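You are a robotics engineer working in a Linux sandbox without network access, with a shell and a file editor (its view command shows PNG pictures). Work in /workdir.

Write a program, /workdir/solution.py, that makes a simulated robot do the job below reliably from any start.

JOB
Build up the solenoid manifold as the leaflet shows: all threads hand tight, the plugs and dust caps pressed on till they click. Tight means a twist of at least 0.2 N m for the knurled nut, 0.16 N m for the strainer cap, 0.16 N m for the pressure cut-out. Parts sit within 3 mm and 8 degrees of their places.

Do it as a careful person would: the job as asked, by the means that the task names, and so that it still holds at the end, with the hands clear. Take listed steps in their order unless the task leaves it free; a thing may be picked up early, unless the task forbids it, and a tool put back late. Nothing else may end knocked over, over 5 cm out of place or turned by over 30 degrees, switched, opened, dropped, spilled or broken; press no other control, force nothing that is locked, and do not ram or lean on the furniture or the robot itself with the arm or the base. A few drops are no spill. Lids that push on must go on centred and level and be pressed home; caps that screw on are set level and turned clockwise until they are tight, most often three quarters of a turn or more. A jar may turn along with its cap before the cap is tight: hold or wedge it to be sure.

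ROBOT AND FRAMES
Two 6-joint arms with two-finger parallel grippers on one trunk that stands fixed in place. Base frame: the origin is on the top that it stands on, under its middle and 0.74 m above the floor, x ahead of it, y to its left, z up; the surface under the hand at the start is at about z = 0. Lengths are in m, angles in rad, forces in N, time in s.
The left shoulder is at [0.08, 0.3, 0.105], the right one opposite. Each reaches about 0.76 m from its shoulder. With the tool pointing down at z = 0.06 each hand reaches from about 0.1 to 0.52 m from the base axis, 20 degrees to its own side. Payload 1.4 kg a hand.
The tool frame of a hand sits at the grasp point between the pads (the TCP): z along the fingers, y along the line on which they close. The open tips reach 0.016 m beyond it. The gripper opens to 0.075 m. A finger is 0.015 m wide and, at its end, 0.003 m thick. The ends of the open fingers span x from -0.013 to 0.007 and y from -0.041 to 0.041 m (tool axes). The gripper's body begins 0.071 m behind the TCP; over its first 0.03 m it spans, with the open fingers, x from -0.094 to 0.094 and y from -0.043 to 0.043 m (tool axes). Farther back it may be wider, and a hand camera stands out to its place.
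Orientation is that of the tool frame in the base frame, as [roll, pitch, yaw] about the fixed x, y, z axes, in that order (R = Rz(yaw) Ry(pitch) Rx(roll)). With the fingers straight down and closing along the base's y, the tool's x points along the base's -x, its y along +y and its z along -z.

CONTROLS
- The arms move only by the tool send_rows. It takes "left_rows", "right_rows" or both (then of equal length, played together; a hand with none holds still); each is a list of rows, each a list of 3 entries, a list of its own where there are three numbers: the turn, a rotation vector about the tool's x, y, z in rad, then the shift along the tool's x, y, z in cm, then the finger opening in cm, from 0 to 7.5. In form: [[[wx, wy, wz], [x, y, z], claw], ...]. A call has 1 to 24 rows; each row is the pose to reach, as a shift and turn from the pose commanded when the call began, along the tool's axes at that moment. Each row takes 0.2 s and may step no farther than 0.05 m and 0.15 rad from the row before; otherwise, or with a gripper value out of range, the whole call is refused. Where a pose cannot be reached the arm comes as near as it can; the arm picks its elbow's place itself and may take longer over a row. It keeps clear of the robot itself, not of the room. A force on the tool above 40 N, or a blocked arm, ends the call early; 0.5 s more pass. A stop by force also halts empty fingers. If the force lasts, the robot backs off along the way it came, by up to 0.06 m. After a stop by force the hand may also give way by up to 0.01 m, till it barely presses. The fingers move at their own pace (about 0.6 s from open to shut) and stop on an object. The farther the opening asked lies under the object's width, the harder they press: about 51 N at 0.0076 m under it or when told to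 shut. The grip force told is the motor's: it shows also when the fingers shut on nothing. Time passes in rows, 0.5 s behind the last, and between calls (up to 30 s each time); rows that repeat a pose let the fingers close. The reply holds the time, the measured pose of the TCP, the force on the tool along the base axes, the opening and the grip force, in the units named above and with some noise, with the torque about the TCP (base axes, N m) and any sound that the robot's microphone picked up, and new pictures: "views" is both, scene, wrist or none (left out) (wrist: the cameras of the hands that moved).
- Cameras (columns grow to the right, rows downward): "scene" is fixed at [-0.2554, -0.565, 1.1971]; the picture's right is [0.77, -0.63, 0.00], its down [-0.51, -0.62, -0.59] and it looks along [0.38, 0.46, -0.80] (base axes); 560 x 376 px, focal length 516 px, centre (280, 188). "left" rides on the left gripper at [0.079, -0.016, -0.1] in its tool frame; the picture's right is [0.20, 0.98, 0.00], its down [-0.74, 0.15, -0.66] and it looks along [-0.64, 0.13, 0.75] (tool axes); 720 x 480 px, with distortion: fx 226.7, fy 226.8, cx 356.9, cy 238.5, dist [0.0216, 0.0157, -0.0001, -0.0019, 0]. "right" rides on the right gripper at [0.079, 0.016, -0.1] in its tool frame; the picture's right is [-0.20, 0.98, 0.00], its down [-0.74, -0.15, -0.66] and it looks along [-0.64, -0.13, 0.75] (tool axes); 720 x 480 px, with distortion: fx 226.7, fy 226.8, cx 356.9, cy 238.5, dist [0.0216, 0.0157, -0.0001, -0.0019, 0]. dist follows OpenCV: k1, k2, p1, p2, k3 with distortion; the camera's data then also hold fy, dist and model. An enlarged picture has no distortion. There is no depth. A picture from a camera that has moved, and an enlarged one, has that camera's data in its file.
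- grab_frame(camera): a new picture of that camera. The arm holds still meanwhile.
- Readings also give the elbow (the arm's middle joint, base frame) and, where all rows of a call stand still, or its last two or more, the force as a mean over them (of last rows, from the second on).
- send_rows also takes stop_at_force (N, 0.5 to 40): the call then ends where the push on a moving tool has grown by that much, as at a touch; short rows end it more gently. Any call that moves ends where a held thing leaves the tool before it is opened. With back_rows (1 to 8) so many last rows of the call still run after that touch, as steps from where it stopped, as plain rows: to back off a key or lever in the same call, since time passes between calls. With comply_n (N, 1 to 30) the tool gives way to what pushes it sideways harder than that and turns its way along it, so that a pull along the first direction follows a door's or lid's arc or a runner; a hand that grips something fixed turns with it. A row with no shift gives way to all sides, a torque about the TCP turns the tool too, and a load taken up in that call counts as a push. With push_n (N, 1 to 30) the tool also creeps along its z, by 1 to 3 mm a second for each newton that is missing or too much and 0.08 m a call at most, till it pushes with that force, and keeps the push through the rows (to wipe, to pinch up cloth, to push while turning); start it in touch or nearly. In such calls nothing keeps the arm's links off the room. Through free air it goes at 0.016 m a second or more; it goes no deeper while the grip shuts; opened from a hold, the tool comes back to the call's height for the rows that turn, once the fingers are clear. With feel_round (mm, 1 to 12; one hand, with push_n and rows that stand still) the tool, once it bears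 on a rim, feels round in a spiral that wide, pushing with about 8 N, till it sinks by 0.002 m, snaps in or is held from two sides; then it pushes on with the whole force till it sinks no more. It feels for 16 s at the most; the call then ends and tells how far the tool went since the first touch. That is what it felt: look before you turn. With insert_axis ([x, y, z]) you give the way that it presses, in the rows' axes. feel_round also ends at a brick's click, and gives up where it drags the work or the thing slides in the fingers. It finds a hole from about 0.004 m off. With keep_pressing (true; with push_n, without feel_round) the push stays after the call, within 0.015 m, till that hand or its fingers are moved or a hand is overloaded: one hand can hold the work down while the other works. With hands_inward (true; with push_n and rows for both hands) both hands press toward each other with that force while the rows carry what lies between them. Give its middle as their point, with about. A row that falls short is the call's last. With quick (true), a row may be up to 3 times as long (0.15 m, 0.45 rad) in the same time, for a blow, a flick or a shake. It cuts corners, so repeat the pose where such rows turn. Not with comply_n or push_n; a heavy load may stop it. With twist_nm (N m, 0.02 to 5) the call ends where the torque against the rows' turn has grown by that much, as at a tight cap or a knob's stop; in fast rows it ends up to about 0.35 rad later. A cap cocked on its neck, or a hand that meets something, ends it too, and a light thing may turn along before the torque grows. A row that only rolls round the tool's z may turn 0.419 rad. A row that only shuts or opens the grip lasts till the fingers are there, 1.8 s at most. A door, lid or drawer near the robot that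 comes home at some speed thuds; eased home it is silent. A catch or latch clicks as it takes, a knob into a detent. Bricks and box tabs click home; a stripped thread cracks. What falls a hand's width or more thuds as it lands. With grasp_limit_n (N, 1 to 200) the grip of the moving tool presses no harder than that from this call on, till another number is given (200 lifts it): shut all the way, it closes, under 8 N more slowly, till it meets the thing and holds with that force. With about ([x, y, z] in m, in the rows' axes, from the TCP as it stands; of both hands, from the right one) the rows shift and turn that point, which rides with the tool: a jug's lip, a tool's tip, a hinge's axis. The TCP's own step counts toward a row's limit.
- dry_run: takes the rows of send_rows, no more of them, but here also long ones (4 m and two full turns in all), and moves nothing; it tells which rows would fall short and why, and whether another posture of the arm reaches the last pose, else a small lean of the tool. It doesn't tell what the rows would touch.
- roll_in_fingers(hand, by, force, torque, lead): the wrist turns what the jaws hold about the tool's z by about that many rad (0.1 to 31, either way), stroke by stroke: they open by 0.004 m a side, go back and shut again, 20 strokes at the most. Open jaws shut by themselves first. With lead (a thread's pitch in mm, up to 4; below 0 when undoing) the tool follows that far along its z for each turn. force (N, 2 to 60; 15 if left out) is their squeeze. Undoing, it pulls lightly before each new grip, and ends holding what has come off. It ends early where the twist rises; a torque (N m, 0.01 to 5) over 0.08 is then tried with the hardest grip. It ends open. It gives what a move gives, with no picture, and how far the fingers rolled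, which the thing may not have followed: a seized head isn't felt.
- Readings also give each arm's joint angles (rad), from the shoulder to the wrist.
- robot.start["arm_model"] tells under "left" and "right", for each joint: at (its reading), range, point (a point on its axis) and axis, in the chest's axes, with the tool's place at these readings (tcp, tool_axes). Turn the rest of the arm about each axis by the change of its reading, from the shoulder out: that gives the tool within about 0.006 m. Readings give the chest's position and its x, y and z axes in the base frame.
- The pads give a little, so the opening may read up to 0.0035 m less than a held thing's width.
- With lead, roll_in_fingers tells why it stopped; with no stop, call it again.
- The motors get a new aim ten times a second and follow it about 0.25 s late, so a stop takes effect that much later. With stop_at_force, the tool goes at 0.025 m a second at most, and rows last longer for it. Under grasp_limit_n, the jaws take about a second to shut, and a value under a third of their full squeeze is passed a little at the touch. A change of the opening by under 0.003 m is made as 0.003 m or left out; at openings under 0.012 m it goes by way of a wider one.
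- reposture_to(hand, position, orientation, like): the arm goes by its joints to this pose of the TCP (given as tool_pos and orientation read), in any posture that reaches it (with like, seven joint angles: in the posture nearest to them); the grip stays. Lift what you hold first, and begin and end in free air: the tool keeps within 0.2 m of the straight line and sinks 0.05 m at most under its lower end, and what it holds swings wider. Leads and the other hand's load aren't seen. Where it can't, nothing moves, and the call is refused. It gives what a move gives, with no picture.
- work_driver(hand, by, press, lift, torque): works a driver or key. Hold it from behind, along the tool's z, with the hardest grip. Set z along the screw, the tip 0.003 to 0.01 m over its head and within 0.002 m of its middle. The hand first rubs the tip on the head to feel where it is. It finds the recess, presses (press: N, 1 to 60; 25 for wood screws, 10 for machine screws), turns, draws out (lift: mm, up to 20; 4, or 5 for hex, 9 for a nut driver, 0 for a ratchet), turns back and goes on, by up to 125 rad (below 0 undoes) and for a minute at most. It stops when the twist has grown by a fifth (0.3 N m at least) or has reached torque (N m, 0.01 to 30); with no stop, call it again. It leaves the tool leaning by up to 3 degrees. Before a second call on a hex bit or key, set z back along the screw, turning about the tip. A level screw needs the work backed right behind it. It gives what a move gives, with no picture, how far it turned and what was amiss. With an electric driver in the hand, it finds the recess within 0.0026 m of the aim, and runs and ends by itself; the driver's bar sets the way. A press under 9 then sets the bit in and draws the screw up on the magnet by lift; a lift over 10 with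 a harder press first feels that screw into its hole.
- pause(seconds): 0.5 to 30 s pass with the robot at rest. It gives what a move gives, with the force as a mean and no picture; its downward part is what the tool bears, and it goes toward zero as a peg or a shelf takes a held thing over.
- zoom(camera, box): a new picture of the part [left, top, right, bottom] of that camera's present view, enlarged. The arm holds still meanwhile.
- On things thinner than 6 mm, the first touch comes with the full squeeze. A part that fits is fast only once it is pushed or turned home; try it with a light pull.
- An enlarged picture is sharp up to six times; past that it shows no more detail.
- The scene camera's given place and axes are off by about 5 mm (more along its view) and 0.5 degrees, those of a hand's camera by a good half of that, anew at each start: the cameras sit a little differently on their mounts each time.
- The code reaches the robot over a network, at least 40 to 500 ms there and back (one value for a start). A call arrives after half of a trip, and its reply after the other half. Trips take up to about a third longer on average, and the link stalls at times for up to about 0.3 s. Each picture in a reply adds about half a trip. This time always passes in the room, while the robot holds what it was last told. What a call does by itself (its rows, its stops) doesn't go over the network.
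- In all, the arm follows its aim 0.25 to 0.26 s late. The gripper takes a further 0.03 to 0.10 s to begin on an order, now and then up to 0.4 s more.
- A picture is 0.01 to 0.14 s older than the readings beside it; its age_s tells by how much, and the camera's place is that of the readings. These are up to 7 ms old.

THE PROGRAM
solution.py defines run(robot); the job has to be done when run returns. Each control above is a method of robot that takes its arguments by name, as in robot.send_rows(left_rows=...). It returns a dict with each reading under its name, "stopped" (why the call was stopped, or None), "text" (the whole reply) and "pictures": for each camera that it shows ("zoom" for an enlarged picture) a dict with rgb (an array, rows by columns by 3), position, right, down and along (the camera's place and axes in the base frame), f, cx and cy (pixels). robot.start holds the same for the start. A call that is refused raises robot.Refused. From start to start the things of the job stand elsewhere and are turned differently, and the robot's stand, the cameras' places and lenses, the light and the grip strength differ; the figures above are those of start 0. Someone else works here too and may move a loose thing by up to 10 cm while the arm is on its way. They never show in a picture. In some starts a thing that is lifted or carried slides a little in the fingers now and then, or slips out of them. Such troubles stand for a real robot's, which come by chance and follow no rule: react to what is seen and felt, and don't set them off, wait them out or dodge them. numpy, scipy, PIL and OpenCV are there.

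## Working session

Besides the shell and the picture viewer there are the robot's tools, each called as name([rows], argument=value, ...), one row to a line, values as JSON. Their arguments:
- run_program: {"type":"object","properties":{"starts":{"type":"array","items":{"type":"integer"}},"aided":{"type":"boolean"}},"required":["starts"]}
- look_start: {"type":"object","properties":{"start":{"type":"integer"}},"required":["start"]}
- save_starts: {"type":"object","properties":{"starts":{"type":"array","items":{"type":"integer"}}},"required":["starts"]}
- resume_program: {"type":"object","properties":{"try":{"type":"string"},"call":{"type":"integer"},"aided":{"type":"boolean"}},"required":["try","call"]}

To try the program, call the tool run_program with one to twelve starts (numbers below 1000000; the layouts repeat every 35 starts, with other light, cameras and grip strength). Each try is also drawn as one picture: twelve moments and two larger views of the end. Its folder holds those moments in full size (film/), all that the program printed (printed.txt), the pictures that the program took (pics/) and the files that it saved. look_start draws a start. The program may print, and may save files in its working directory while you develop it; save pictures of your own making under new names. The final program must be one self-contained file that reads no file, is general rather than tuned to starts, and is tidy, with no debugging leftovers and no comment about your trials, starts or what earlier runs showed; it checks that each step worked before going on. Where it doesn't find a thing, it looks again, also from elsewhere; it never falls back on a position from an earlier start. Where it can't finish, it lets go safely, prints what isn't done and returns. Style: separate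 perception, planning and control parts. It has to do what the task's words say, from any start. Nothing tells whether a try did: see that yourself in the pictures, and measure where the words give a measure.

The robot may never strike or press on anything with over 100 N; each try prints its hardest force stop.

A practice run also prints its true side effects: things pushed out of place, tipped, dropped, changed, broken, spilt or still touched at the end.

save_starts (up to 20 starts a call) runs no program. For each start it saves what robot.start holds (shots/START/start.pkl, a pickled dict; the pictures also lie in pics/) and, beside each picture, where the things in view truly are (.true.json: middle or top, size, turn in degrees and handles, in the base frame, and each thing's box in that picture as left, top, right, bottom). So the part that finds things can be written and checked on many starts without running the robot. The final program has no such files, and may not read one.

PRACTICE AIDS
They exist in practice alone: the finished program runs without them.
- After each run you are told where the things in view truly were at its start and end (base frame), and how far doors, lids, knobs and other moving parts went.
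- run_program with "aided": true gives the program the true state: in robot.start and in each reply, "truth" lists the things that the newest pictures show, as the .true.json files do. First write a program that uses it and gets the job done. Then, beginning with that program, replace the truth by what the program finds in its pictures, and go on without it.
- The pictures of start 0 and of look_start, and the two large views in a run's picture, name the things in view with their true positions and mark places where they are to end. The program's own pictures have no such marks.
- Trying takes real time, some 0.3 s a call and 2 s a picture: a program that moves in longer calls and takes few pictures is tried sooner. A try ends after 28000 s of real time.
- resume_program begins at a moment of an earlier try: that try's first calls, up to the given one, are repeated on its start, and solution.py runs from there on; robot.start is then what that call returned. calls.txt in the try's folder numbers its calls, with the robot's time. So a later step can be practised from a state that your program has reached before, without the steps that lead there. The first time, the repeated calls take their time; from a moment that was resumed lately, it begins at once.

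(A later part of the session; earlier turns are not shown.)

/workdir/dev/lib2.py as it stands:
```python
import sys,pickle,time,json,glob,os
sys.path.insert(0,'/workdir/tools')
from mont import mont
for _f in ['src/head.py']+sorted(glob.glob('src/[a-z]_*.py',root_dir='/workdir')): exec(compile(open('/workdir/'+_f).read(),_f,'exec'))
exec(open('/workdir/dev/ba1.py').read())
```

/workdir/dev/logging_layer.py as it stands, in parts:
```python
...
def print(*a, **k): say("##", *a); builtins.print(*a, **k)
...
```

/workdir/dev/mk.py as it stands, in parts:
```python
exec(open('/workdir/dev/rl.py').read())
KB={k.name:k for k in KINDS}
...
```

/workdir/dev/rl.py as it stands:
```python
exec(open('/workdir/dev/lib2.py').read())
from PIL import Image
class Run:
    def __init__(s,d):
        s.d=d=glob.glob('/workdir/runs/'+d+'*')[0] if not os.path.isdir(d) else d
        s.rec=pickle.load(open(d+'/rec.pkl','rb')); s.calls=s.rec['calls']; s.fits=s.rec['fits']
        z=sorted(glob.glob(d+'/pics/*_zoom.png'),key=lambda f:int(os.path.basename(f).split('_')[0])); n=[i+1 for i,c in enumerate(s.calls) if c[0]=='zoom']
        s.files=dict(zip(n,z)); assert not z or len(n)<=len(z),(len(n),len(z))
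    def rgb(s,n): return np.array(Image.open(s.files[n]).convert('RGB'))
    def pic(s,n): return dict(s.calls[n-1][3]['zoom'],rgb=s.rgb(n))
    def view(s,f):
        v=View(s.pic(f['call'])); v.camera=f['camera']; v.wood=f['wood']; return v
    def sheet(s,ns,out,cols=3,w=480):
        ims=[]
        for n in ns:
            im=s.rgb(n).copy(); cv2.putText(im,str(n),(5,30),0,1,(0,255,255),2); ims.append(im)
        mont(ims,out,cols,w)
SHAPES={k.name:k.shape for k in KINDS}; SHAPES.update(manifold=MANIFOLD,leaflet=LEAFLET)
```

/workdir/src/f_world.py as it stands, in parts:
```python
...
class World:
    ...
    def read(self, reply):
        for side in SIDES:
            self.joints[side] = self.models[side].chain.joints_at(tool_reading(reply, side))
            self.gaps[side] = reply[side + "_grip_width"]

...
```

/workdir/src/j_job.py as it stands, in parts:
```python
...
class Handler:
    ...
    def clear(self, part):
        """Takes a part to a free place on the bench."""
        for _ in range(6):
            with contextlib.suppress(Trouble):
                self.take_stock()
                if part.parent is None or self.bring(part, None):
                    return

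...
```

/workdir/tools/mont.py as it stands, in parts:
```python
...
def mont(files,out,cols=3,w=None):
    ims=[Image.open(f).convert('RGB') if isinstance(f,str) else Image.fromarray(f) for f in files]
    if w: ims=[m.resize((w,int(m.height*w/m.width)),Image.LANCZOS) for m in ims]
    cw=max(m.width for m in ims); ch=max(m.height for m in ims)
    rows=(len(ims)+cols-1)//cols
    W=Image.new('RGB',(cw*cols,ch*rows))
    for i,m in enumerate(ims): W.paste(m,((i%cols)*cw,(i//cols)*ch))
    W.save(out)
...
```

run_program(starts=[0,1,2,3,4,5,6,7,8,9,12,13], aided=true)

```text
start 0: the program ran to its end; ended at 2622 s after 1332 calls; force stops 0; side effects: none; picture: runs/027_start0/film.png
truly, at the start (base frame, m): seal ring middle [0.221, 0.168, 0.004], turned 94.0 degrees; valve coil middle [0.174, 0.244, 0.02], turned -83.0 degrees; seal ring middle [0.328, 0.429, 0.004], turned 26.0 degrees; valve coil middle [0.252, 0.263, 0.02], turned 174.0 degrees; seal ring middle [0.377, 0.496, 0.004], turned 117.0 degrees; valve coil middle [0.451, 0.272, 0.02], turned -176.0 degrees; mesh strainer middle [0.502, 0.408, 0.024], turned 157.0 degrees; knurled nut middle [0.087, 0.135, 0.008], turned 127.0 degrees; coil plug middle [0.244, 0.093, 0.013], turned -1.0 degrees; knurled nut middle [0.145, 0.039, 0.008], turned -115.0 degrees; coil plug middle [0.357, 0.045, 0.021], turned 24.0 degrees; knurled nut middle [0.457, 0.031, 0.008], turned 108.0 degrees; coil plug middle [0.181, -0.092, 0.013], turned 8.0 degrees; strainer cap middle [0.275, 0.642, 0.014], turned -152.0 degrees; pressure cut-out middle [0.227, -0.3, 0.013], turned -18.0 degrees; dust cap middle [0.458, 0.095, 0.008], turned -158.0 degrees
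truly, at the end (base frame, m): valve coil middle [0.321, 0.241, 0.076], turned -96.0 degrees; seal ring middle [0.33, 0.167, 0.052], turned -8.0 degrees; valve coil middle [0.314, 0.17, 0.076], turned -97.0 degrees; seal ring middle [0.322, 0.096, 0.052], turned -68.0 degrees; valve coil middle [0.305, 0.098, 0.076], turned -96.0 degrees; knurled nut middle [0.322, 0.096, 0.104], turned -130.0 degrees; coil plug middle [0.293, 0.244, 0.086], turned -97.0 degrees; knurled nut middle [0.33, 0.167, 0.104], turned -9.0 degrees; coil plug middle [0.277, 0.101, 0.086], turned -96.0 degrees; knurled nut middle [0.338, 0.239, 0.104], turned 75.0 degrees; coil plug middle [0.285, 0.173, 0.086], turned -97.0 degrees; strainer cap middle [0.346, 0.314, 0.092], turned -166.0 degrees; pressure cut-out middle [0.313, 0.02, 0.088], turned 25.0 degrees; dust cap middle [0.408, 0.307, 0.064], turned 150.0 degrees; dust cap middle [0.375, 0.013, 0.064], turned 136.0 degrees; plug holder middle [0.269, -0.148, 0.011], turned -96.0 degrees
end 2622s cpu 304

start 1: the program ran to its end; ended at 2946 s after 1522 calls; force stops 0; side effects: none; picture: runs/027_start1/film.png
truly, at the start (base frame, m): seal ring middle [0.477, 0.228, 0.004], turned -22.0 degrees; valve coil middle [0.575, 0.507, 0.02], turned -57.0 degrees; seal ring middle [0.236, 0.226, 0.004], turned 49.0 degrees; valve coil middle [0.142, 0.558, 0.02], turned 123.0 degrees; seal ring middle [0.376, 0.484, 0.004], turned -51.0 degrees; valve coil middle [0.275, 0.318, 0.02], turned 66.0 degrees; mesh strainer middle [0.305, 0.449, 0.024], turned 103.0 degrees; knurled nut middle [0.178, -0.14, 0.008], turned -155.0 degrees; coil plug middle [0.316, -0.234, 0.013], turned -144.0 degrees;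 coil plug middle [0.142, -0.005, 0.013], turned -18.0 degrees; knurled nut middle [0.376, -0.401, 0.008], turned -133.0 degrees; coil plug middle [0.314, -0.302, 0.013], turned -42.0 degrees; strainer cap middle [0.423, 0.404, 0.014], turned -5.0 degrees; pressure cut-out middle [0.235, 0.019, 0.013], turned -163.0 degrees; dust cap middle [0.4, -0.187, 0.008], turned 125.0 degrees; plug holder middle [0.261, -0.215, 0.011], turned -99.0 degrees
truly, at the end (base frame, m): seal ring middle [0.337, 0.097, 0.052], turned -78.0 degrees; valve coil middle [0.332, 0.171, 0.076], turned -100.0 degrees; valve coil middle [0.321, 0.1, 0.076], turned -100.0 degrees; seal ring middle [0.325, 0.026, 0.052], turned -90.0 degrees; valve coil middle [0.31, 0.028, 0.076], turned -100.0 degrees; mesh strainer middle [0.36, 0.243, 0.076], turned 48.0 degrees; knurled nut middle [0.348, 0.168, 0.104], turned -45.0 degrees; coil plug middle [0.292, 0.105, 0.086], turned -99.0 degrees; knurled nut middle [0.337, 0.097, 0.104], turned -29.0 degrees; coil plug middle [0.304, 0.176, 0.086], turned -100.0 degrees; knurled nut middle [0.326, 0.026, 0.104], turned 16.0 degrees; coil plug middle [0.281, 0.033, 0.086], turned -100.0 degrees; strainer cap middle [0.361, 0.243, 0.092], turned 16.0 degrees; pressure cut-out middle [0.313, -0.049, 0.088], turned 96.0 degrees; dust cap middle [0.422, 0.233, 0.064], turned -140.0 degrees; dust cap middle [0.375, -0.059, 0.064], turned -55.0 degrees
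end 2946s cpu 259

start 2: the program ran to its end; ended at 2594 s after 1462 calls; force stops 0; side effects: none; picture: runs/027_start2/film.png
truly, at the start (base frame, m): seal ring middle [0.233, 0.61, 0.004], turned -48.0 degrees; valve coil middle [0.295, 0.448, 0.02], turned 114.0 degrees; seal ring middle [0.558, 0.517, 0.004], turned 151.0 degrees; valve coil middle [0.15, 0.525, 0.02], turned 3.0 degrees; seal ring middle [0.328, 0.585, 0.004], turned -102.0 degrees; valve coil middle [0.2, 0.368, 0.02], turned -135.0 degrees; mesh strainer middle [0.611, 0.567, 0.024], turned 114.0 degrees; knurled nut middle [0.14, -0.125, 0.008], turned -72.0 degrees; coil plug middle [0.269, 0.009, 0.013], turned -157.0 degrees; knurled nut middle [0.227, 0.178, 0.008], turned 137.0 degrees; coil plug middle [0.245, -0.174, 0.013], turned 155.0 degrees; knurled nut middle [0.407, -0.074, 0.008], turned 119.0 degrees; coil plug middle [0.405, -0.248, 0.013], turned -47.0 degrees; strainer cap middle [0.293, 0.314, 0.014], turned 75.0 degrees; pressure cut-out middle [0.231, 0.248, 0.013], turned -81.0 degrees; dust cap middle [0.59, -0.128, 0.008], turned -147.0 degrees
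truly, at the end (base frame, m): valve coil middle [0.353, 0.295, 0.076], turned -95.0 degrees; valve coil middle [0.347, 0.223, 0.076], turned -95.0 degrees; seal ring middle [0.364, 0.222, 0.052], turned -149.0 degrees; valve coil middle [0.342, 0.151, 0.076], turned -94.0 degrees; knurled nut middle [0.358, 0.15, 0.104], turned 31.0 degrees; coil plug middle [0.324, 0.297, 0.086], turned -95.0 degrees; knurled nut middle [0.369, 0.294, 0.104], turned -96.0 degrees; coil plug middle [0.318, 0.226, 0.086], turned -94.0 degrees; knurled nut middle [0.364, 0.222, 0.104], turned -102.0 degrees; coil plug middle [0.313, 0.154, 0.086], turned -94.0 degrees; strainer cap middle [0.375, 0.37, 0.092], turned 40.0 degrees; pressure cut-out middle [0.353, 0.074, 0.088], turned -42.0 degrees; dust cap middle [0.437, 0.365, 0.064], turned -15.0 degrees; dust cap middle [0.414, 0.07, 0.064], turned 48.0 degrees
end 2594s cpu 203

start 3: the program ran to its end; ended at 3183 s after 1540 calls; force stops 0; side effects: none; picture: runs/027_start3/film.png
truly, at the start (base frame, m): seal ring middle [0.274, 0.461, 0.004], turned -28.0 degrees; valve coil middle [0.202, 0.47, 0.02], turned 125.0 degrees; seal ring middle [0.315, 0.598, 0.004], turned -174.0 degrees; valve coil middle [0.393, 0.547, 0.02], turned -90.0 degrees; seal ring middle [0.575, 0.459, 0.004], turned -145.0 degrees; valve coil middle [0.356, 0.686, 0.02], turned -19.0 degrees; mesh strainer middle [0.121, 0.547, 0.024], turned 9.0 degrees; knurled nut middle [0.345, -0.172, 0.008], turned 38.0 degrees; coil plug middle [0.367, -0.096, 0.013], turned -11.0 degrees; coil plug middle [0.227, 0.123, 0.013], turned 161.0 degrees; knurled nut middle [0.287, -0.289, 0.008], turned -98.0 degrees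; coil plug middle [0.154, -0.197, 0.013], turned 166.0 degrees; strainer cap middle [0.203, 0.263, 0.014], turned -29.0 degrees; pressure cut-out middle [0.215, -0.055, 0.013], turned -76.0 degrees; dust cap middle [0.055, -0.087, 0.008], turned 156.0 degrees; dust cap middle [0.143, -0.157, 0.008], turned 84.0 degrees
truly, at the end (base frame, m): seal ring middle [0.348, 0.285, 0.052], turned -61.0 degrees; valve coil middle [0.331, 0.287, 0.076], turned -95.0 degrees; seal ring middle [0.336, 0.142, 0.052], turned 0.0 degrees; valve coil middle [0.325, 0.215, 0.076], turned -95.0 degrees; valve coil middle [0.319, 0.143, 0.076], turned -95.0 degrees; knurled nut middle [0.342, 0.214, 0.104], turned -166.0 degrees; coil plug middle [0.297, 0.217, 0.086], turned -94.0 degrees; knurled nut middle [0.348, 0.286, 0.104], turned 173.0 degrees; coil plug middle [0.301, 0.29, 0.086], turned -95.0 degrees; coil plug middle [0.29, 0.146, 0.086], turned -95.0 degrees; strainer cap middle [0.355, 0.361, 0.092], turned 11.0 degrees; dust cap middle [0.416, 0.356, 0.064], turned -88.0 degrees
Gave up: no knurled nut is to be found.
Not done: part 12, the knurled nut.
end 3183s cpu 419

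start 4: the program ran to its end; ended at 3517 s after 1774 calls; force stops 0; side effects: none; picture: runs/027_start4/film.png
truly, at the start (base frame, m): seal ring middle [0.491, 0.527, 0.004], turned 35.0 degrees; valve coil middle [0.263, 0.741, 0.02], turned -72.0 degrees; seal ring middle [0.207, 0.478, 0.004], turned -25.0 degrees; valve coil middle [0.431, 0.687, 0.02], turned 119.0 degrees; seal ring middle [0.42, 0.591, 0.004], turned 10.0 degrees; valve coil middle [0.072, 0.478, 0.02], turned -85.0 degrees; mesh strainer middle [0.26, 0.37, 0.024], turned 167.0 degrees; knurled nut middle [0.447, 0.018, 0.008], turned 71.0 degrees; coil plug middle [0.177, 0.312, 0.013], turned -143.0 degrees; knurled nut middle [0.243, 0.279, 0.008], turned 163.0 degrees; coil plug middle [0.479, -0.024, 0.013], turned 126.0 degrees; knurled nut middle [0.567, -0.104, 0.008], turned -160.0 degrees; coil plug middle [0.166, -0.052, 0.013], turned 106.0 degrees; strainer cap middle [0.196, 0.388, 0.014], turned 44.0 degrees; pressure cut-out middle [0.375, -0.083, 0.013], turned -10.0 degrees; dust cap middle [0.265, 0.203, 0.008], turned -118.0 degrees
truly, at the end (base frame, m): valve coil middle [0.342, 0.318, 0.076], turned -99.0 degrees; seal ring middle [0.358, 0.315, 0.052], turned -78.0 degrees; valve coil middle [0.332, 0.246, 0.076], turned -98.0 degrees; seal ring middle [0.339, 0.173, 0.052], turned -146.0 degrees; valve coil middle [0.322, 0.175, 0.076], turned -98.0 degrees; mesh strainer middle [0.369, 0.391, 0.076], turned -125.0 degrees; knurled nut middle [0.349, 0.244, 0.104], turned -88.0 degrees; coil plug middle [0.314, 0.323, 0.087], turned -98.0 degrees; knurled nut middle [0.358, 0.316, 0.104], turned 134.0 degrees; coil plug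 middle [0.304, 0.25, 0.086], turned -98.0 degrees; knurled nut middle [0.339, 0.173, 0.104], turned -87.0 degrees; coil plug middle [0.294, 0.179, 0.086], turned -98.0 degrees; strainer cap middle [0.369, 0.391, 0.092], turned 58.0 degrees; pressure cut-out middle [0.328, 0.098, 0.088], turned 66.0 degrees; dust cap middle [0.43, 0.382, 0.064], turned -21.0 degrees; dust cap middle [0.39, 0.089, 0.064], turned -169.0 degrees
Gave up: no knurled nut is to be found.
Not done: part 12, the knurled nut.
end 3517s cpu 365

start 5: the program ran to its end; ended at 2723 s after 1556 calls; force stops 0; side effects: none; picture: runs/027_start5/film.png
truly, at the start (base frame, m): seal ring middle [0.501, 0.482, 0.004], turned 78.0 degrees; valve coil middle [0.263, 0.527, 0.02], turned 118.0 degrees; seal ring middle [0.336, 0.503, 0.004], turned 175.0 degrees; valve coil middle [0.398, 0.629, 0.02], turned 5.0 degrees; seal ring middle [0.318, 0.597, 0.004], turned 1.0 degrees; valve coil middle [0.321, 0.688, 0.02], turned -8.0 degrees; mesh strainer middle [0.104, 0.594, 0.024], turned -123.0 degrees; knurled nut middle [0.37, -0.024, 0.008], turned -16.0 degrees; coil plug middle [0.201, 0.201, 0.013], turned -109.0 degrees; knurled nut middle [0.083, -0.064, 0.008], turned 171.0 degrees; coil plug middle [0.413, -0.136, 0.013], turned 31.0 degrees; knurled nut middle [0.251, -0.214, 0.008], turned -148.0 degrees; coil plug middle [0.339, -0.149, 0.013], turned 9.0 degrees; strainer cap middle [0.412, 0.516, 0.014], turned -177.0 degrees; pressure cut-out middle [0.278, 0.232, 0.013], turned -112.0 degrees; dust cap middle [0.104, 0.129, 0.008], turned -176.0 degrees
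truly, at the end (base frame, m): seal ring middle [0.341, 0.263, 0.052], turned 27.0 degrees; valve coil middle [0.334, 0.337, 0.076], turned -97.0 degrees; seal ring middle [0.35, 0.335, 0.052], turned 141.0 degrees; valve coil middle [0.325, 0.265, 0.076], turned -97.0 degrees; seal ring middle [0.332, 0.192, 0.052], turned -52.0 degrees; valve coil middle [0.316, 0.194, 0.076], turned -98.0 degrees; mesh strainer middle [0.36, 0.41, 0.076], turned 159.0 degrees; knurled nut middle [0.35, 0.335, 0.104], turned 114.0 degrees; coil plug middle [0.306, 0.34, 0.086], turned -97.0 degrees; knurled nut middle [0.341, 0.263, 0.104], turned -8.0 degrees; coil plug middle [0.296, 0.269, 0.087], turned -97.0 degrees; knurled nut middle [0.332, 0.192, 0.104], turned 34.0 degrees; coil plug middle [0.287, 0.198, 0.086], turned -98.0 degrees; strainer cap middle [0.36, 0.41, 0.092], turned -124.0 degrees; pressure cut-out middle [0.322, 0.117, 0.088], turned -105.0 degrees; dust cap middle [0.421, 0.402, 0.064], turned 147.0 degrees
Gave up: no knurled nut is to be found.
Not done: part 12, the knurled nut.
end 2723s cpu 356

start 6: the program ran to its end; ended at 2684 s after 1317 calls; force stops 1, the hardest at 40 N; side effects: none; picture: runs/027_start6/film.png
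truly, at the start (base frame, m): seal ring middle [0.285, 0.167, 0.004], turned 24.0 degrees; valve coil middle [0.311, 0.08, 0.02], turned 132.0 degrees; seal ring middle [0.062, 0.144, 0.004], turned -170.0 degrees; valve coil middle [0.173, -0.181, 0.02], turned 0.0 degrees; seal ring middle [0.204, 0.211, 0.004], turned -93.0 degrees; valve coil middle [0.184, -0.014, 0.02], turned 112.0 degrees; mesh strainer middle [0.232, -0.136, 0.024], turned -41.0 degrees; knurled nut middle [0.426, -0.458, 0.008], turned 26.0 degrees; coil plug middle [0.395, -0.695, 0.013], turned 70.0 degrees; knurled nut middle [0.272, -0.418, 0.008], turned 45.0 degrees; coil plug middle [0.268, -0.556, 0.013], turned 101.0 degrees; knurled nut middle [0.168, -0.4, 0.008], turned 99.0 degrees; coil plug middle [0.519, -0.449, 0.013], turned -81.0 degrees; strainer cap middle [0.168, 0.119, 0.014], turned 51.0 degrees; pressure cut-out middle [0.261, -0.29, 0.013], turned 151.0 degrees; dust cap middle [0.561, -0.516, 0.008], turned -62.0 degrees
truly, at the end (base frame, m): valve coil middle [0.326, -0.175, 0.076], turned -80.0 degrees; valve coil middle [0.338, -0.247, 0.076], turned -80.0 degrees; valve coil middle [0.351, -0.317, 0.076], turned -80.0 degrees; knurled nut middle [0.354, -0.244, 0.104], turned 109.0 degrees; coil plug middle [0.322, -0.322, 0.086], turned -80.0 degrees; knurled nut middle [0.342, -0.173, 0.104], turned 156.0 degrees; coil plug middle [0.309, -0.251, 0.086], turned -80.0 degrees; knurled nut middle [0.367, -0.314, 0.104], turned -117.0 degrees; coil plug middle [0.297, -0.18, 0.086], turned -80.0 degrees; strainer cap middle [0.328, -0.098, 0.092], turned 61.0 degrees; pressure cut-out middle [0.38, -0.389, 0.088], turned 49.0 degrees; dust cap middle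 [0.389, -0.087, 0.064], turned 8.0 degrees; dust cap middle [0.441, -0.378, 0.064], turned 89.0 degrees; plug holder middle [0.386, -0.563, 0.011], turned -80.0 degrees; oil bottle middle [0.579, 0.406, 0.065], turned -88.0 degrees
end 2684s cpu 211

start 7: the program ran to its end; ended at 2638 s after 1263 calls; force stops 0; side effects: none; picture: runs/027_start7/film.png
truly, at the start (base frame, m): seal ring middle [0.104, 0.0, 0.004], turned -85.0 degrees; valve coil middle [0.063, -0.133, 0.02], turned -33.0 degrees; valve coil middle [0.224, 0.316, 0.02], turned -169.0 degrees; seal ring middle [0.161, -0.012, 0.004], turned -9.0 degrees; valve coil middle [0.234, 0.215, 0.02], turned 106.0 degrees; mesh strainer middle [0.229, 0.11, 0.024], turned 137.0 degrees; knurled nut middle [0.291, -0.522, 0.008], turned 103.0 degrees; coil plug middle [0.231, -0.338, 0.013], turned -107.0 degrees; knurled nut middle [0.511, -0.527, 0.008], turned 128.0 degrees; coil plug middle [0.285, -0.445, 0.013], turned -20.0 degrees; knurled nut middle [0.146, -0.286, 0.008], turned -26.0 degrees; coil plug middle [0.454, -0.26, 0.013], turned -128.0 degrees; strainer cap middle [0.11, 0.197, 0.014], turned -178.0 degrees; pressure cut-out middle [0.429, -0.43, 0.013], turned 11.0 degrees; dust cap middle [0.236, -0.228, 0.008], turned 7.0 degrees; dust cap middle [0.228, -0.548, 0.008], turned -12.0 degrees
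truly, at the end (base frame, m): valve coil middle [0.305, -0.067, 0.076], turned -83.0 degrees; valve coil middle [0.314, -0.138, 0.076], turned -83.0 degrees; valve coil middle [0.324, -0.21, 0.076], turned -82.0 degrees; knurled nut middle [0.33, -0.137, 0.104], turned -112.0 degrees; coil plug middle [0.276, -0.071, 0.086], turned -83.0 degrees; knurled nut middle [0.34, -0.208, 0.104], turned 113.0 degrees; coil plug middle [0.295, -0.214, 0.086], turned -82.0 degrees; knurled nut middle [0.321, -0.065, 0.104], turned 39.0 degrees; coil plug middle [0.286, -0.142, 0.086], turned -83.0 degrees; strainer cap middle [0.311, 0.01, 0.092], turned -148.0 degrees; pressure cut-out middle [0.35, -0.283, 0.088], turned 128.0 degrees; dust cap middle [0.372, 0.018, 0.064], turned -105.0 degrees; dust cap middle [0.411, -0.275, 0.064], turned 54.0 degrees; plug holder middle [0.348, -0.457, 0.011], turned -82.0 degrees; oil bottle middle [0.584, 0.502, 0.065], turned -90.0 degrees; spray can middle [0.585, 0.402, 0.1], turned -76.0 degrees
end 2638s cpu 304

start 8: the program ran to its end; ended at 2930 s after 1621 calls; force stops 0; side effects: none; picture: runs/027_start8/film.png
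truly, at the start (base frame, m): seal ring middle [0.313, 0.324, 0.004], turned 5.0 degrees; valve coil middle [0.236, 0.032, 0.02], turned 149.0 degrees; seal ring middle [0.126, 0.159, 0.004], turned -172.0 degrees; valve coil middle [0.399, 0.198, 0.02], turned -169.0 degrees; seal ring middle [0.205, 0.103, 0.004], turned 122.0 degrees; valve coil middle [0.307, 0.184, 0.02], turned 72.0 degrees; knurled nut middle [0.239, -0.07, 0.008], turned -127.0 degrees; coil plug middle [0.402, -0.261, 0.021], turned 62.0 degrees; knurled nut middle [0.221, -0.446, 0.008], turned 28.0 degrees; coil plug middle [0.454, -0.505, 0.013], turned 135.0 degrees; knurled nut middle [0.591, -0.374, 0.008], turned 80.0 degrees; coil plug middle [0.278, -0.296, 0.013], turned 51.0 degrees; strainer cap middle [0.435, 0.286, 0.014], turned -136.0 degrees; pressure cut-out middle [0.237, -0.218, 0.013], turned 106.0 degrees; dust cap middle [0.448, -0.279, 0.008], turned -12.0 degrees; dust cap middle [0.266, -0.35, 0.008], turned 179.0 degrees
truly, at the end (base frame, m): seal ring middle [0.344, -0.13, 0.052], turned -140.0 degrees; valve coil middle [0.32, 0.013, 0.076], turned -87.0 degrees; valve coil middle [0.323, -0.058, 0.076], turned -87.0 degrees; valve coil middle [0.327, -0.13, 0.076], turned -88.0 degrees; knurled nut middle [0.336, 0.014, 0.104], turned -84.0 degrees; coil plug middle [0.291, 0.012, 0.086], turned -87.0 degrees; knurled nut middle [0.343, -0.13, 0.104], turned 163.0 degrees; coil plug middle [0.298, -0.131, 0.086], turned -87.0 degrees; knurled nut middle [0.34, -0.058, 0.104], turned -139.0 degrees; coil plug middle [0.294, -0.06, 0.086], turned -88.0 degrees; strainer cap middle [0.333, 0.09, 0.092], turned -125.0 degrees; pressure cut-out middle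 [0.347, -0.206, 0.088], turned -177.0 degrees; dust cap middle [0.394, 0.093, 0.064], turned 6.0 degrees; dust cap middle [0.409, -0.203, 0.064], turned -107.0 degrees; plug holder middle [0.359, -0.375, 0.011], turned -89.0 degrees
Gave up: no knurled nut is to be found.
Not done: part 14, the knurled nut.
end 2930s cpu 342

start 9: the program ran to its end; ended at 3275 s after 1777 calls; force stops 0; side effects: none; picture: runs/027_start9/film.png
truly, at the start (base frame, m): seal ring middle [0.24, -0.157, 0.004], turned 64.0 degrees; valve coil middle [0.089, 0.049, 0.02], turned 34.0 degrees; seal ring middle [0.248, 0.354, 0.004], turned 99.0 degrees; valve coil middle [0.295, 0.251, 0.02], turned 180.0 degrees; seal ring middle [0.329, 0.174, 0.004], turned 176.0 degrees; valve coil middle [0.181, 0.383, 0.02], turned 16.0 degrees; mesh strainer middle [0.473, -0.045, 0.024], turned 168.0 degrees; knurled nut middle [0.631, -0.333, 0.008], turned -147.0 degrees; coil plug middle [0.521, -0.278, 0.013], turned 96.0 degrees; knurled nut middle [0.333, -0.415, 0.008], turned -174.0 degrees; coil plug middle [0.368, -0.238, 0.021], turned -78.0 degrees; knurled nut middle [0.379, -0.515, 0.008], turned -160.0 degrees; coil plug middle [0.25, -0.04, 0.013], turned 86.0 degrees; strainer cap middle [0.066, 0.131, 0.014], turned 83.0 degrees; pressure cut-out middle [0.263, -0.311, 0.013], turned 68.0 degrees; dust cap middle [0.221, -0.019, 0.008], turned 27.0 degrees
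truly, at the end (base frame, m): valve coil middle [0.312, 0.005, 0.076], turned -75.0 degrees; valve coil middle [0.33, -0.064, 0.076], turned -77.0 degrees; seal ring middle [0.327, 0.009, 0.052], turned 30.0 degrees; valve coil middle [0.348, -0.134, 0.076], turned -75.0 degrees; mesh strainer middle [0.308, 0.083, 0.076], turned -161.0 degrees; knurled nut middle [0.346, -0.061, 0.104], turned -51.0 degrees; coil plug middle [0.32, -0.141, 0.086], turned -75.0 degrees; knurled nut middle [0.328, 0.009, 0.104], turned -39.0 degrees; coil plug middle [0.302, -0.071, 0.086], turned -77.0 degrees; knurled nut middle [0.364, -0.13, 0.104], turned -21.0 degrees; coil plug middle [0.284, -0.003, 0.086], turned -75.0 degrees; strainer cap middle [0.308, 0.083, 0.092], turned 165.0 degrees; pressure cut-out middle [0.384, -0.204, 0.088], turned -45.0 degrees; dust cap middle [0.368, 0.098, 0.064], turned 43.0 degrees; dust cap middle [0.444, -0.188, 0.064], turned -48.0 degrees; plug holder middle [0.403, -0.376, 0.011], turned -75.0 degrees
Gave up: no knurled nut is to be found.
Not done: part 14, the knurled nut.
end 3275s cpu 325

start 12: the program ran to its end; ended at 2683 s after 1494 calls; force stops 0; side effects: none; picture: runs/027_start12/film.png
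truly, at the start (base frame, m): valve coil middle [0.33, 0.618, 0.02], turned 86.0 degrees; seal ring middle [0.436, 0.681, 0.004], turned 26.0 degrees; valve coil middle [0.558, 0.521, 0.02], turned 139.0 degrees; seal ring middle [0.537, 0.631, 0.004], turned -39.0 degrees; valve coil middle [0.134, 0.488, 0.02], turned -29.0 degrees; mesh strainer middle [0.495, 0.735, 0.024], turned -66.0 degrees; knurled nut middle [0.336, 0.312, 0.008], turned -129.0 degrees; coil plug middle [0.193, 0.258, 0.013], turned -40.0 degrees; knurled nut middle [0.43, -0.047, 0.008], turned 168.0 degrees; coil plug middle [0.464, 0.064, 0.013], turned -1.0 degrees; knurled nut middle [0.49, -0.115, 0.008], turned 3.0 degrees; coil plug middle [0.174, 0.024, 0.013], turned 58.0 degrees; strainer cap middle [0.239, 0.44, 0.014], turned 108.0 degrees; pressure cut-out middle [0.158, -0.155, 0.013], turned -78.0 degrees; dust cap middle [0.251, 0.17, 0.008], turned 140.0 degrees; dust cap middle [0.217, -0.068, 0.008], turned 36.0 degrees
truly, at the end (base frame, m): valve coil middle [0.394, 0.342, 0.076], turned -101.0 degrees; seal ring middle [0.396, 0.268, 0.052], turned -9.0 degrees; valve coil middle [0.38, 0.271, 0.076], turned -101.0 degrees; valve coil middle [0.366, 0.201, 0.076], turned -101.0 degrees; knurled nut middle [0.41, 0.339, 0.104], turned -83.0 degrees; coil plug middle [0.366, 0.348, 0.086], turned -102.0 degrees; knurled nut middle [0.396, 0.268, 0.104], turned -78.0 degrees; coil plug middle [0.352, 0.277, 0.086], turned -101.0 degrees; knurled nut middle [0.382, 0.198, 0.104], turned 132.0 degrees; coil plug middle [0.338, 0.206, 0.087], turned -101.0 degrees; strainer cap middle [0.425, 0.413, 0.092], turned 134.0 degrees; pressure cut-out middle [0.367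, 0.123, 0.088], turned 33.0 degrees; dust cap middle [0.486, 0.401, 0.064], turned -81.0 degrees; dust cap middle [0.428, 0.111, 0.064], turned 161.0 degrees
Gave up: no knurled nut is to be found.
Not done: part 12, the knurled nut.
end 2683s cpu 378

start 13: the program ran to its end; ended at 3738 s after 1876 calls; force stops 0; side effects: none; picture: runs/027_start13/film.png
truly, at the start (base frame, m): valve coil middle [0.508, 0.222, 0.02], turned 151.0 degrees; seal ring middle [0.328, 0.371, 0.004], turned -149.0 degrees; valve coil middle [0.507, 0.617, 0.02], turned 132.0 degrees; seal ring middle [0.253, 0.574, 0.004], turned 44.0 degrees; valve coil middle [0.475, 0.504, 0.02], turned 42.0 degrees; mesh strainer middle [0.528, 0.69, 0.024], turned -124.0 degrees; knurled nut middle [0.041, -0.092, 0.008], turned -47.0 degrees; coil plug middle [0.399, 0.331, 0.016], turned 168.0 degrees; knurled nut middle [0.126, 0.003, 0.008], turned -49.0 degrees; coil plug middle [0.3, 0.184, 0.014], turned 143.0 degrees; knurled nut middle [0.281, -0.047, 0.008], turned -33.0 degrees; coil plug middle [0.132, -0.112, 0.013], turned -121.0 degrees; strainer cap middle [0.348, 0.463, 0.014], turned -61.0 degrees; pressure cut-out middle [0.316, 0.022, 0.013], turned -40.0 degrees; dust cap middle [0.352, -0.055, 0.008], turned -15.0 degrees; dust cap middle [0.258, 0.293, 0.008], turned 140.0 degrees
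truly, at the end (base frame, m): valve coil middle [0.42, 0.313, 0.076], turned -122.0 degrees; seal ring middle [0.434, 0.304, 0.052], turned 163.0 degrees; valve coil middle [0.382, 0.251, 0.076], turned -122.0 degrees; valve coil middle [0.344, 0.191, 0.076], turned -124.0 degrees; mesh strainer middle [0.475, 0.368, 0.076], turned 172.0 degrees; knurled nut middle [0.358, 0.182, 0.104], turned 77.0 degrees; coil plug middle [0.396, 0.328, 0.086], turned -122.0 degrees; coil plug middle [0.358, 0.266, 0.086], turned -121.0 degrees; knurled nut middle [0.435, 0.304, 0.104], turned 124.0 degrees; coil plug middle [0.32, 0.207, 0.086], turned -124.0 degrees; strainer cap middle [0.475, 0.368, 0.092], turned -15.0 degrees; pressure cut-out middle [0.317, 0.117, 0.088], turned 134.0 degrees; dust cap middle [0.37, 0.084, 0.064], turned -120.0 degrees; flux tub middle [0.488, -0.559, 0.03], turned 50.0 degrees; spray can middle [0.552, -0.481, 0.1], turned 64.0 degrees
end 3738s cpu 331
```

```bash
cd /workdir && cat > dev/digest.py <<'E'
import sys,glob,re,collections
for d in sorted(glob.glob('/workdir/runs/%s_*'%sys.argv[1]),key=lambda d:int(d.split('start')[1])):
    step='prep'; out=[]; t0=0; ev=collections.Counter(); n=collections.Counter()
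    def flush():
        if ev or n['fit_on']>1 or n['grasp']>3 or n['clear'] or n['search']>(step=='prep'):
            out.append('   %s: g%d f%d c%d s%d %s'%(step,n['grasp'],n['fit_on'],n['clear'],n['search'],'; '.join('%s%s'%(k,' x%d'%v if v>1 else '') for k,v in ev.items())))
        ev.clear(); n.clear()
    for l in open(d+'/log.txt'):
        if l.startswith('#### step'): flush(); step=' '.join(l.split()[2:-1])
        elif l.startswith('#### done'):
            if 'False' in l: ev['UNCONFIRMED']+=1
            flush(); step='after '+step.split()[0]
        elif l.startswith('== '): n[l.split()[1]]+=1
        elif l.startswith('!! TROUBLE') and 'torque grew' not in l:
            a,b=l[11:].split(' < ',1); ev[re.sub(r'^the ','',a.strip())[:70]+' <'+b.split(' < ')[0]]+=1
        elif l.startswith('## ') : ev[l.strip()[3:60]]+=1
    flush(); print(d.split('_')[-1]); print('\n'.join(out))
E
python3 dev/digest.py 027
```

```text
start0
   3 blue dust cap: g2 f1 c2 s0 there is no free way <travel x8
   4 strainer cap: g2 f2 c0 s0 
   8 seal ring: g3 f2 c2 s1 seal ring is not to be seen in the hand <carry x2; seal ring is not where it was <inspect; stopped in row 3 (left hand): the held thing left the tool; the comman <send
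   16 coil plug: g5 f1 c0 s0 arm fell short <send x2
   after 17: g0 f0 c0 s0 end 2622s cpu 304
start1
   3 blue dust cap: g2 f1 c0 s1 blue dust cap has moved <grasp
   5 pressure cut-out: g4 f2 c0 s0 
   12 knurled nut: g2 f2 c0 s0 
   15 coil plug: g8 f1 c0 s0 arm fell short <send x4
   after 17: g0 f0 c0 s0 end 2946s cpu 259
start2
   12 knurled nut: g2 f2 c0 s0 
   13 knurled nut: g2 f2 c0 s0 knurled nut catches on its seat <lower
   after 17: g0 f0 c0 s0 end 2594s cpu 203
start3
   5 pressure cut-out: g3 f2 c1 s0 arm fell short <send x3
   8 seal ring: g2 f1 c1 s1 seal ring is not to be seen in the hand <carry x2; seal ring is not where it was <inspect
   12 knurled nut: g2 f2 c0 s0 
   13 knurled nut: g3 f2 c0 s0 
   14 knurled nut: g2 f1 c0 s1 
   12 knurled nut: g0 f0 c0 s2 no knurled nut is to be found <choose; Gave up: no knurled nut is to be found.; Not done: part 12, the knurled nut.; end 3183s cpu 419
start4
   5 pressure cut-out: g3 f2 c0 s1 stopped in row 6 (left hand): the held thing left the tool; the comman <send
   11 red coil: g4 f1 c1 s2 stopped in row 6 (left hand): the held thing left the tool; the comman <send x2
   13 knurled nut: g2 f2 c0 s0 
   14 knurled nut: g3 f2 c0 s0 
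   12 knurled nut: g0 f0 c0 s2 there is no free way <travel x3; no knurled nut is to be found <choose; Gave up: no knurled nut is to be found.; Not done: part 12, the knurled nut.; end 3517s cpu 365
start5
   5 pressure cut-out: g3 f1 c0 s1 
   12 knurled nut: g3 f4 c1 s0 knurled nut catches on its seat <lower x2
   13 knurled nut: g2 f2 c0 s0 
   14 knurled nut: g3 f2 c0 s0 
   15 coil plug: g10 f1 c0 s0 stopped in row 15 (left hand): the arm was blocked (arm near the robot <send; arm fell short <send x7; fingers do not get down beside the coil plug <grasp
   12 knurled nut: g0 f0 c0 s2 no knurled nut is to be found <choose; Gave up: no knurled nut is to be found.; there is no free way <travel; Not done: part 12, the knurled nut.; end 2723s cpu 356
start6
   4 strainer cap: g2 f2 c0 s0 
   5 pressure cut-out: g3 f1 c1 s0 arm fell short <send x2
   6 seal ring: g2 f2 c0 s0 seal ring catches on its seat <lower
   8 seal ring: g2 f1 c0 s0 arm fell short <send
   14 knurled nut: g2 f2 c0 s0 
   16 coil plug: g3 f1 c0 s0 stopped in row 5 (right hand): the force on the tool passed its limit  <send
   after 17: g0 f0 c0 s0 end 2684s cpu 211
start7
   3 blue dust cap: g2 f1 c1 s0 
   4 strainer cap: g2 f2 c0 s0 
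   12 knurled nut: g4 f1 c1 s1 stopped in row 6 (right hand): the held thing left the tool; the comma <send; no hand can get at the knurled nut and bring it to its place <next_hold x2
   14 knurled nut: g2 f2 c0 s0 
   15 coil plug: g8 f1 c0 s0 arm fell short <send x4
   after 17: g0 f0 c0 s0 end 2638s cpu 304
start8
   3 blue dust cap: g1 f1 c0 s1 blue dust cap is not where it was <inspect
   5 pressure cut-out: g7 f1 c0 s0 arm fell short <send x4
   8 seal ring: g3 f1 c0 s1 seal ring is not where it was <inspect
   13 knurled nut: g2 f2 c0 s0 
   14 knurled nut: g0 f0 c0 s2 no knurled nut is to be found <choose; Gave up: no knurled nut is to be found.; Not done: part 14, the knurled nut.; end 2930s cpu 342
start9
   4 strainer cap: g1 f2 c0 s0 strainer cap catches on its seat <lower
   13 knurled nut: g2 f2 c0 s0 
   14 knurled nut: g3 f4 c1 s0 knurled nut catches on its seat <lower x2
   14 knurled nut: g0 f0 c0 s2 no knurled nut is to be found <choose; Gave up: no knurled nut is to be found.; Not done: part 14, the knurled nut.; end 3275s cpu 325
start12
   3 blue dust cap: g2 f1 c1 s0 
   5 pressure cut-out: g2 f1 c1 s0 there is no free way <travel x2; arm fell short <send x2
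   6 seal ring: g2 f2 c1 s0 seal ring catches on its seat <lower; seal ring is not to be seen in the hand <carry
   8 seal ring: g4 f2 c1 s3 seal ring is not to be seen in the hand <carry x2; seal ring is not where it was <inspect; seal ring has moved <grasp; seal ring did not stay on its seat <looks_seated
   12 knurled nut: g0 f0 c0 s2 there is no free way <travel x5; no knurled nut is to be found <choose; Gave up: no knurled nut is to be found.; Not done: part 12, the knurled nut.; end 2683s cpu 378
start13
   1 mesh strainer: g3 f1 c1 s0 
   3 blue dust cap: g2 f1 c0 s1 blue dust cap has moved <grasp
   4 strainer cap: g2 f1 c0 s1 stopped in row 6 (left hand): the held thing left the tool; the comman <send
   5 pressure cut-out: g4 f2 c1 s0 
   7 seal ring: g4 f5 c1 s2 a pose is out of reach <joints_for; seal ring catches on its seat <lower; seal ring did not stay on its seat <looks_seated x2
   13 knurled nut: g2 f2 c0 s0 
   14 knurled nut: g5 f3 c0 s1 stopped in row 6 (left hand): the held thing left the tool; the comman <send
   17 coil plug: g3 f1 c1 s0 there is no free way <travel x3
   after 17: g0 f0 c0 s0 end 3738s cpu 331
```

View /workdir/runs/027_start3/film.png

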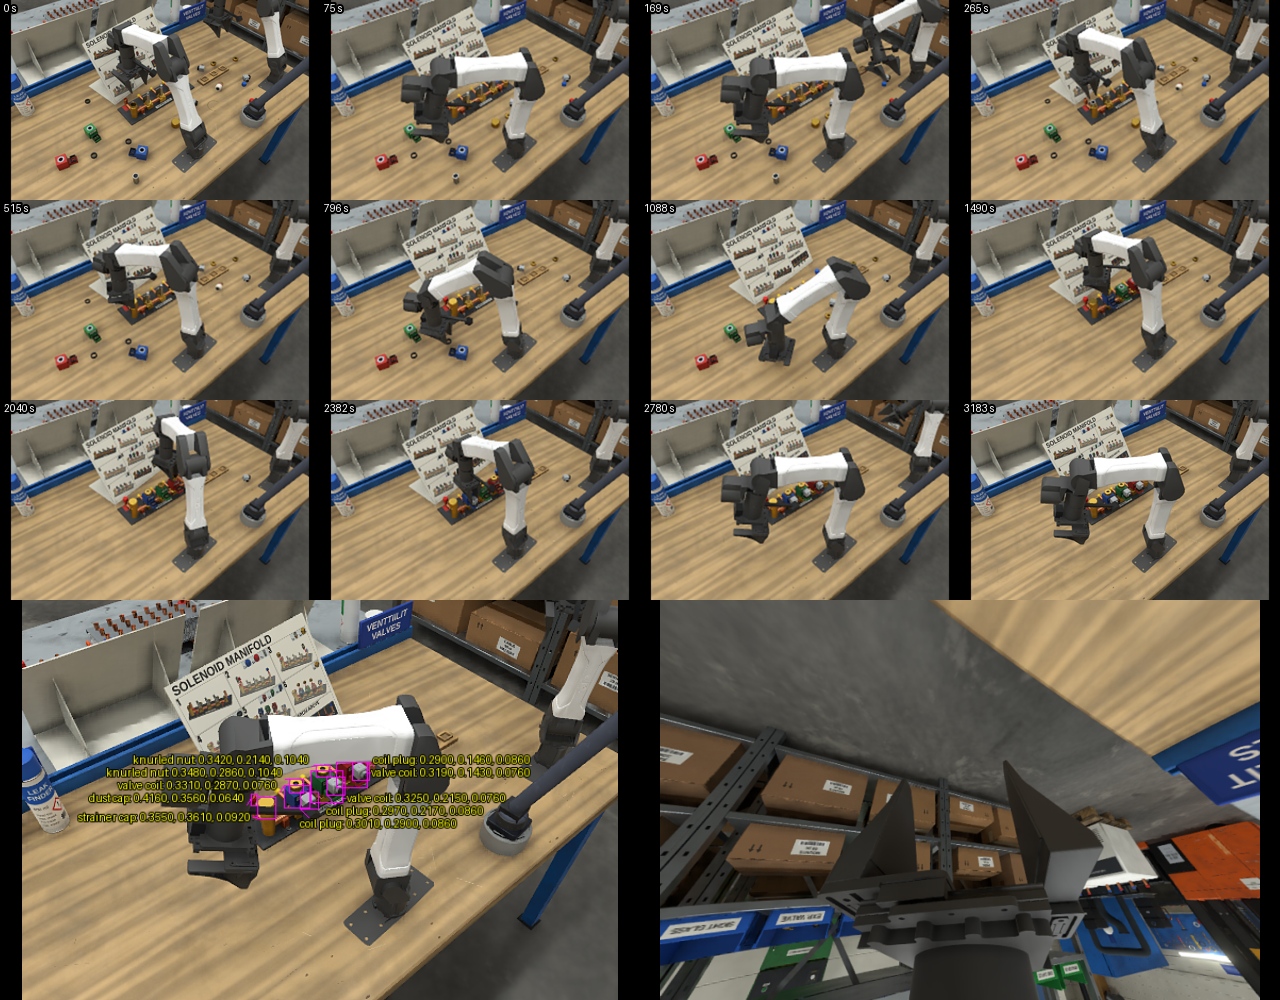

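```bash
cd /workdir && for s in 3 4 5 8 9 12 0 1; do echo "-- $s"; awk '/#### step 17/{a=1} a&&/#### done/{b=1} b&&/#### step/{exit} b' runs/027_start$s/log.txt | grep -E "zoom|nut" | cut -c1-75 | tr '\n' ' ' | sed 's/  */ /g; s/knurled nut//g; s/| [-0-9. ]*//g'; echo; done
```

```text
-- 3
[1274] zoom left fit left  q0.58 n192 s2.3 fit left  q0.00 n0 s0.0 presence  0.00 fit left  q0.00 n0 s0.0 presence  0.00 [1276] zoom left fit left  q0.25 n243 s0.4 presence  -0.38 fit left  q0.68 n188 s0.3 fit left  q0.58 n155 s0.7 [1278] zoom left fit left  q0.44 n67 s1.3 presence  0.56 fit left  q0.42 n233 s0.3 presence  0.36 
-- 4
[1522] zoom left fit left  q0.00 n0 s0.0 presence  0.00 fit left  q0.00 n0 s0.0 presence  0.00 fit left  q0.45 n183 s3.6 [1524] zoom left fit left  q0.53 n153 s1.1 fit left  q0.56 n191 s0.2 fit left  q0.24 n204 s1.1 presence  -0.34 [1526] zoom left fit left  q0.43 n234 s0.3 presence  0.55 fit left  q0.76 n48 s1.3 
-- 5
[1261] zoom left fit left  q0.41 n185 s1.3 presence  0.22 fit left  q0.00 n0 s0.0 presence  0.00 fit left  q0.00 n0 s0.0 presence  0.00 [1263] zoom left fit left  q0.25 n221 s0.1 presence  -0.37 fit left  q0.59 n189 s0.3 fit left  q0.44 n152 s0.3 presence  0.62 [1265] zoom left fit left  q0.51 n104 s1.1 fit left  q0.31 n222 s0.9 presence  0.00 
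-- 8
[1374] zoom left fit left  q0.46 n187 s2.0 fit left  q0.00 n0 s0.0 presence  0.00 fit left  q0.00 n0 s0.0 presence  0.00 [1377] zoom right fit right  q0.34 n187 s1.1 presence  0.07 fit right  q0.31 n187 s0.7 presence  -0.37 fit right  q0.33 n196 s0.7 presence  -0.03 [1379] zoom right fit right  q0.00 n0 s0.0 presence  0.00 fit right  q0.00 n0 s0.0 presence  0.00 
-- 9
[1537] zoom left fit left  q0.00 n0 s0.0 presence  0.00 fit left  q0.44 n192 s4.7 presence  0.71 fit left  q0.00 n0 s0.0 presence  0.00 [1540] zoom right fit right  q0.33 n191 s0.8 presence  -0.26 fit right  q0.41 n187 s0.6 presence  0.21 fit right  q0.36 n198 s0.8 presence  0.07 [1542] zoom right fit right  q0.00 n0 s0.0 presence  0.00 fit right  q0.00 n0 s0.0 presence  0.00 
-- 12
[1273] zoom left fit left  q0.00 n0 s0.0 presence  0.00 fit left  q0.00 n0 s0.0 presence  0.00 fit left  q0.46 n181 s0.9 [1275] zoom left fit left  q0.44 n153 s0.6 presence  0.68 fit left  q0.60 n189 s0.6 fit left  q0.22 n200 s0.6 presence  -0.45 [1277] zoom left fit left  q0.26 n243 s0.1 presence  -0.17 fit left  q0.00 n0 s0.0 presence  0.00 
-- 0
[1327] zoom left fit left  q0.00 n0 s0.0 presence  0.00 fit left  q0.00 n0 s0.0 presence  0.00 fit left  q0.68 n205 s2.9 [1329] zoom left fit left  q0.73 n192 s2.3 fit left  q0.54 n201 s2.4 fit left  q0.51 n161 s1.0 [1331] zoom left fit left  q0.00 n0 s0.0 presence  0.00 fit left  q0.59 n176 s0.8 fit left  q0.00 n0 s0.0 presence  0.00 
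-- 1
[1516] zoom left fit left  q0.45 n178 s1.4 fit left  q0.53 n184 s1.9 fit left  q0.37 n18 s0.3 presence  0.00 [1518] zoom left fit left  q0.31 n188 s1.1 presence  -0.17 fit left  q0.59 n193 s2.0 fit left  q0.50 n171 s4.7 [1521] zoom right fit right  q0.00 n0 s0.0 presence  0.00 fit right  q0.00 n0 s0.0 presence  0.00 fit right  q0.35 n187 s4.9 presence  0.33 
```

```bash
cd /workdir && cat > dev/show.py <<'E'
import sys
exec(open('/workdir/dev/rl.py').read())
ims=[]; runs={}
for a in sys.argv[3:]:
    s,ns=a.split(':'); r=runs.setdefault(s,None) or Run('/workdir/runs/%s_start%s'%(sys.argv[1],s)); runs[s]=r
    for n in ns.split(','):
        im=r.rgb(int(n)).copy(); cv2.putText(im,s+':'+n,(5,30),0,1,(0,255,255),2); ims.append(im)
cols=int(sys.argv[2]); mont(ims,'/workdir/pics/a.png',cols,min(720,1500//cols))
E
python3 dev/show.py 027 3 3:1274,1276,1278 8:1377 12:1275 9:1540; grep -n "def presence" -A22 src/d_vision.py; grep -n "def suits" -B32 -A12 src/d_vision.py
```

```text
249:def presence(view, body, others):
250-    """From -1 to 1: how much better the picture's colours suit the scene with a body than without it."""
251-    steps = np.linspace(-1, 1, 41) * body.shape.radius * view.scale(body.middle)
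252-    pixels = view.project(body.middle) + np.stack(np.meshgrid(steps, steps), -1).reshape(-1, 2)
253-    pixels = pixels[view.inside(pixels)]
254-    there, gone = (cast([*bodies, *others, *view.robot], view.eye, view.rays(pixels))[1] for bodies in ([body], []))
255-    telling = (there != gone) & (there != ANY) & (gone != ANY)
256-    return (view.suits(there, pixels) - view.suits(gone, pixels))[telling].sum() / (telling.sum() + 60)
45-            weights = np.exp(-0.5 * (((features - self.wood) / [spread, 1.5 * spread, 0.4]) ** 2).sum(1))
46-            self.wood = (weights @ features + guess) / (weights.sum() + 1)
47-
48-    @functools.cached_property
49-    def shades(self):
50-        """For each pixel, its column of the colour table."""
51-        cells = np.clip(np.rint((colour_features(self.tone) - self.wood + 2) * 20), 0, 80)
52-        return (cells @ [81 * 81, 81, 1]).astype(np.int32)
53-
54-    def project(self, points):
55-        local = apply(inv(self.camera), points)
56-        return self.f * local[..., :2] / np.maximum(local[..., 2:], 1e-3) + self.centre
57-
58-    def scale(self, point):
59-        """Pixels to the metre at a point."""
60-        return self.f / max(apply(inv(self.camera), point)[2], 0.03)
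61-
62-    def rays(self, pixels):
63-        flat = (np.reshape(pixels, (-1, 2)) - self.centre) / self.f
64-        return unit(np.c_[flat, np.ones(len(flat))]) @ self.camera[:3, :3].T
65-
66-    def on_plane(self, pixels, height):
67-        rays = self.rays(pixels)
68-        return self.eye + rays * (height - self.eye[2]) / np.minimum(rays[:, 2:], -1e-3)
69-
70-    def inside(self, pixels, margin=3):
71-        return ((pixels >= margin) & (pixels < self.size - 1 - margin)).all(-1)
72-
73-    def index(self, pixels):
74-        cells = np.clip(np.rint(pixels), 0, self.size - 1).astype(int)
75-        return cells[..., 1], cells[..., 0]
76-
77:    def suits(self, colours, pixels):
78-        """How well the colours of pixels suit classes."""
79-        return colour_table()[colours, self.shades[self.index(pixels)]]
80-
81-
82-def cast(bodies, eye, rays, blank=WOOD):
83-    """For each unit ray the distance, the colour class and the normal of the nearest surface."""
84-    depth, normal = np.full(len(rays), 9.0), np.zeros((len(rays), 3))
85-    colour = np.where((rays[:, 2] > -0.05) & (blank == WOOD), ANY, blank)
86-    for body in bodies:
87-        toward = body.middle - eye
88-        along = rays @ toward
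89-        near = np.flatnonzero(toward @ toward - np.maximum(along, 0) ** 2 < body.shape.radius ** 2)
```

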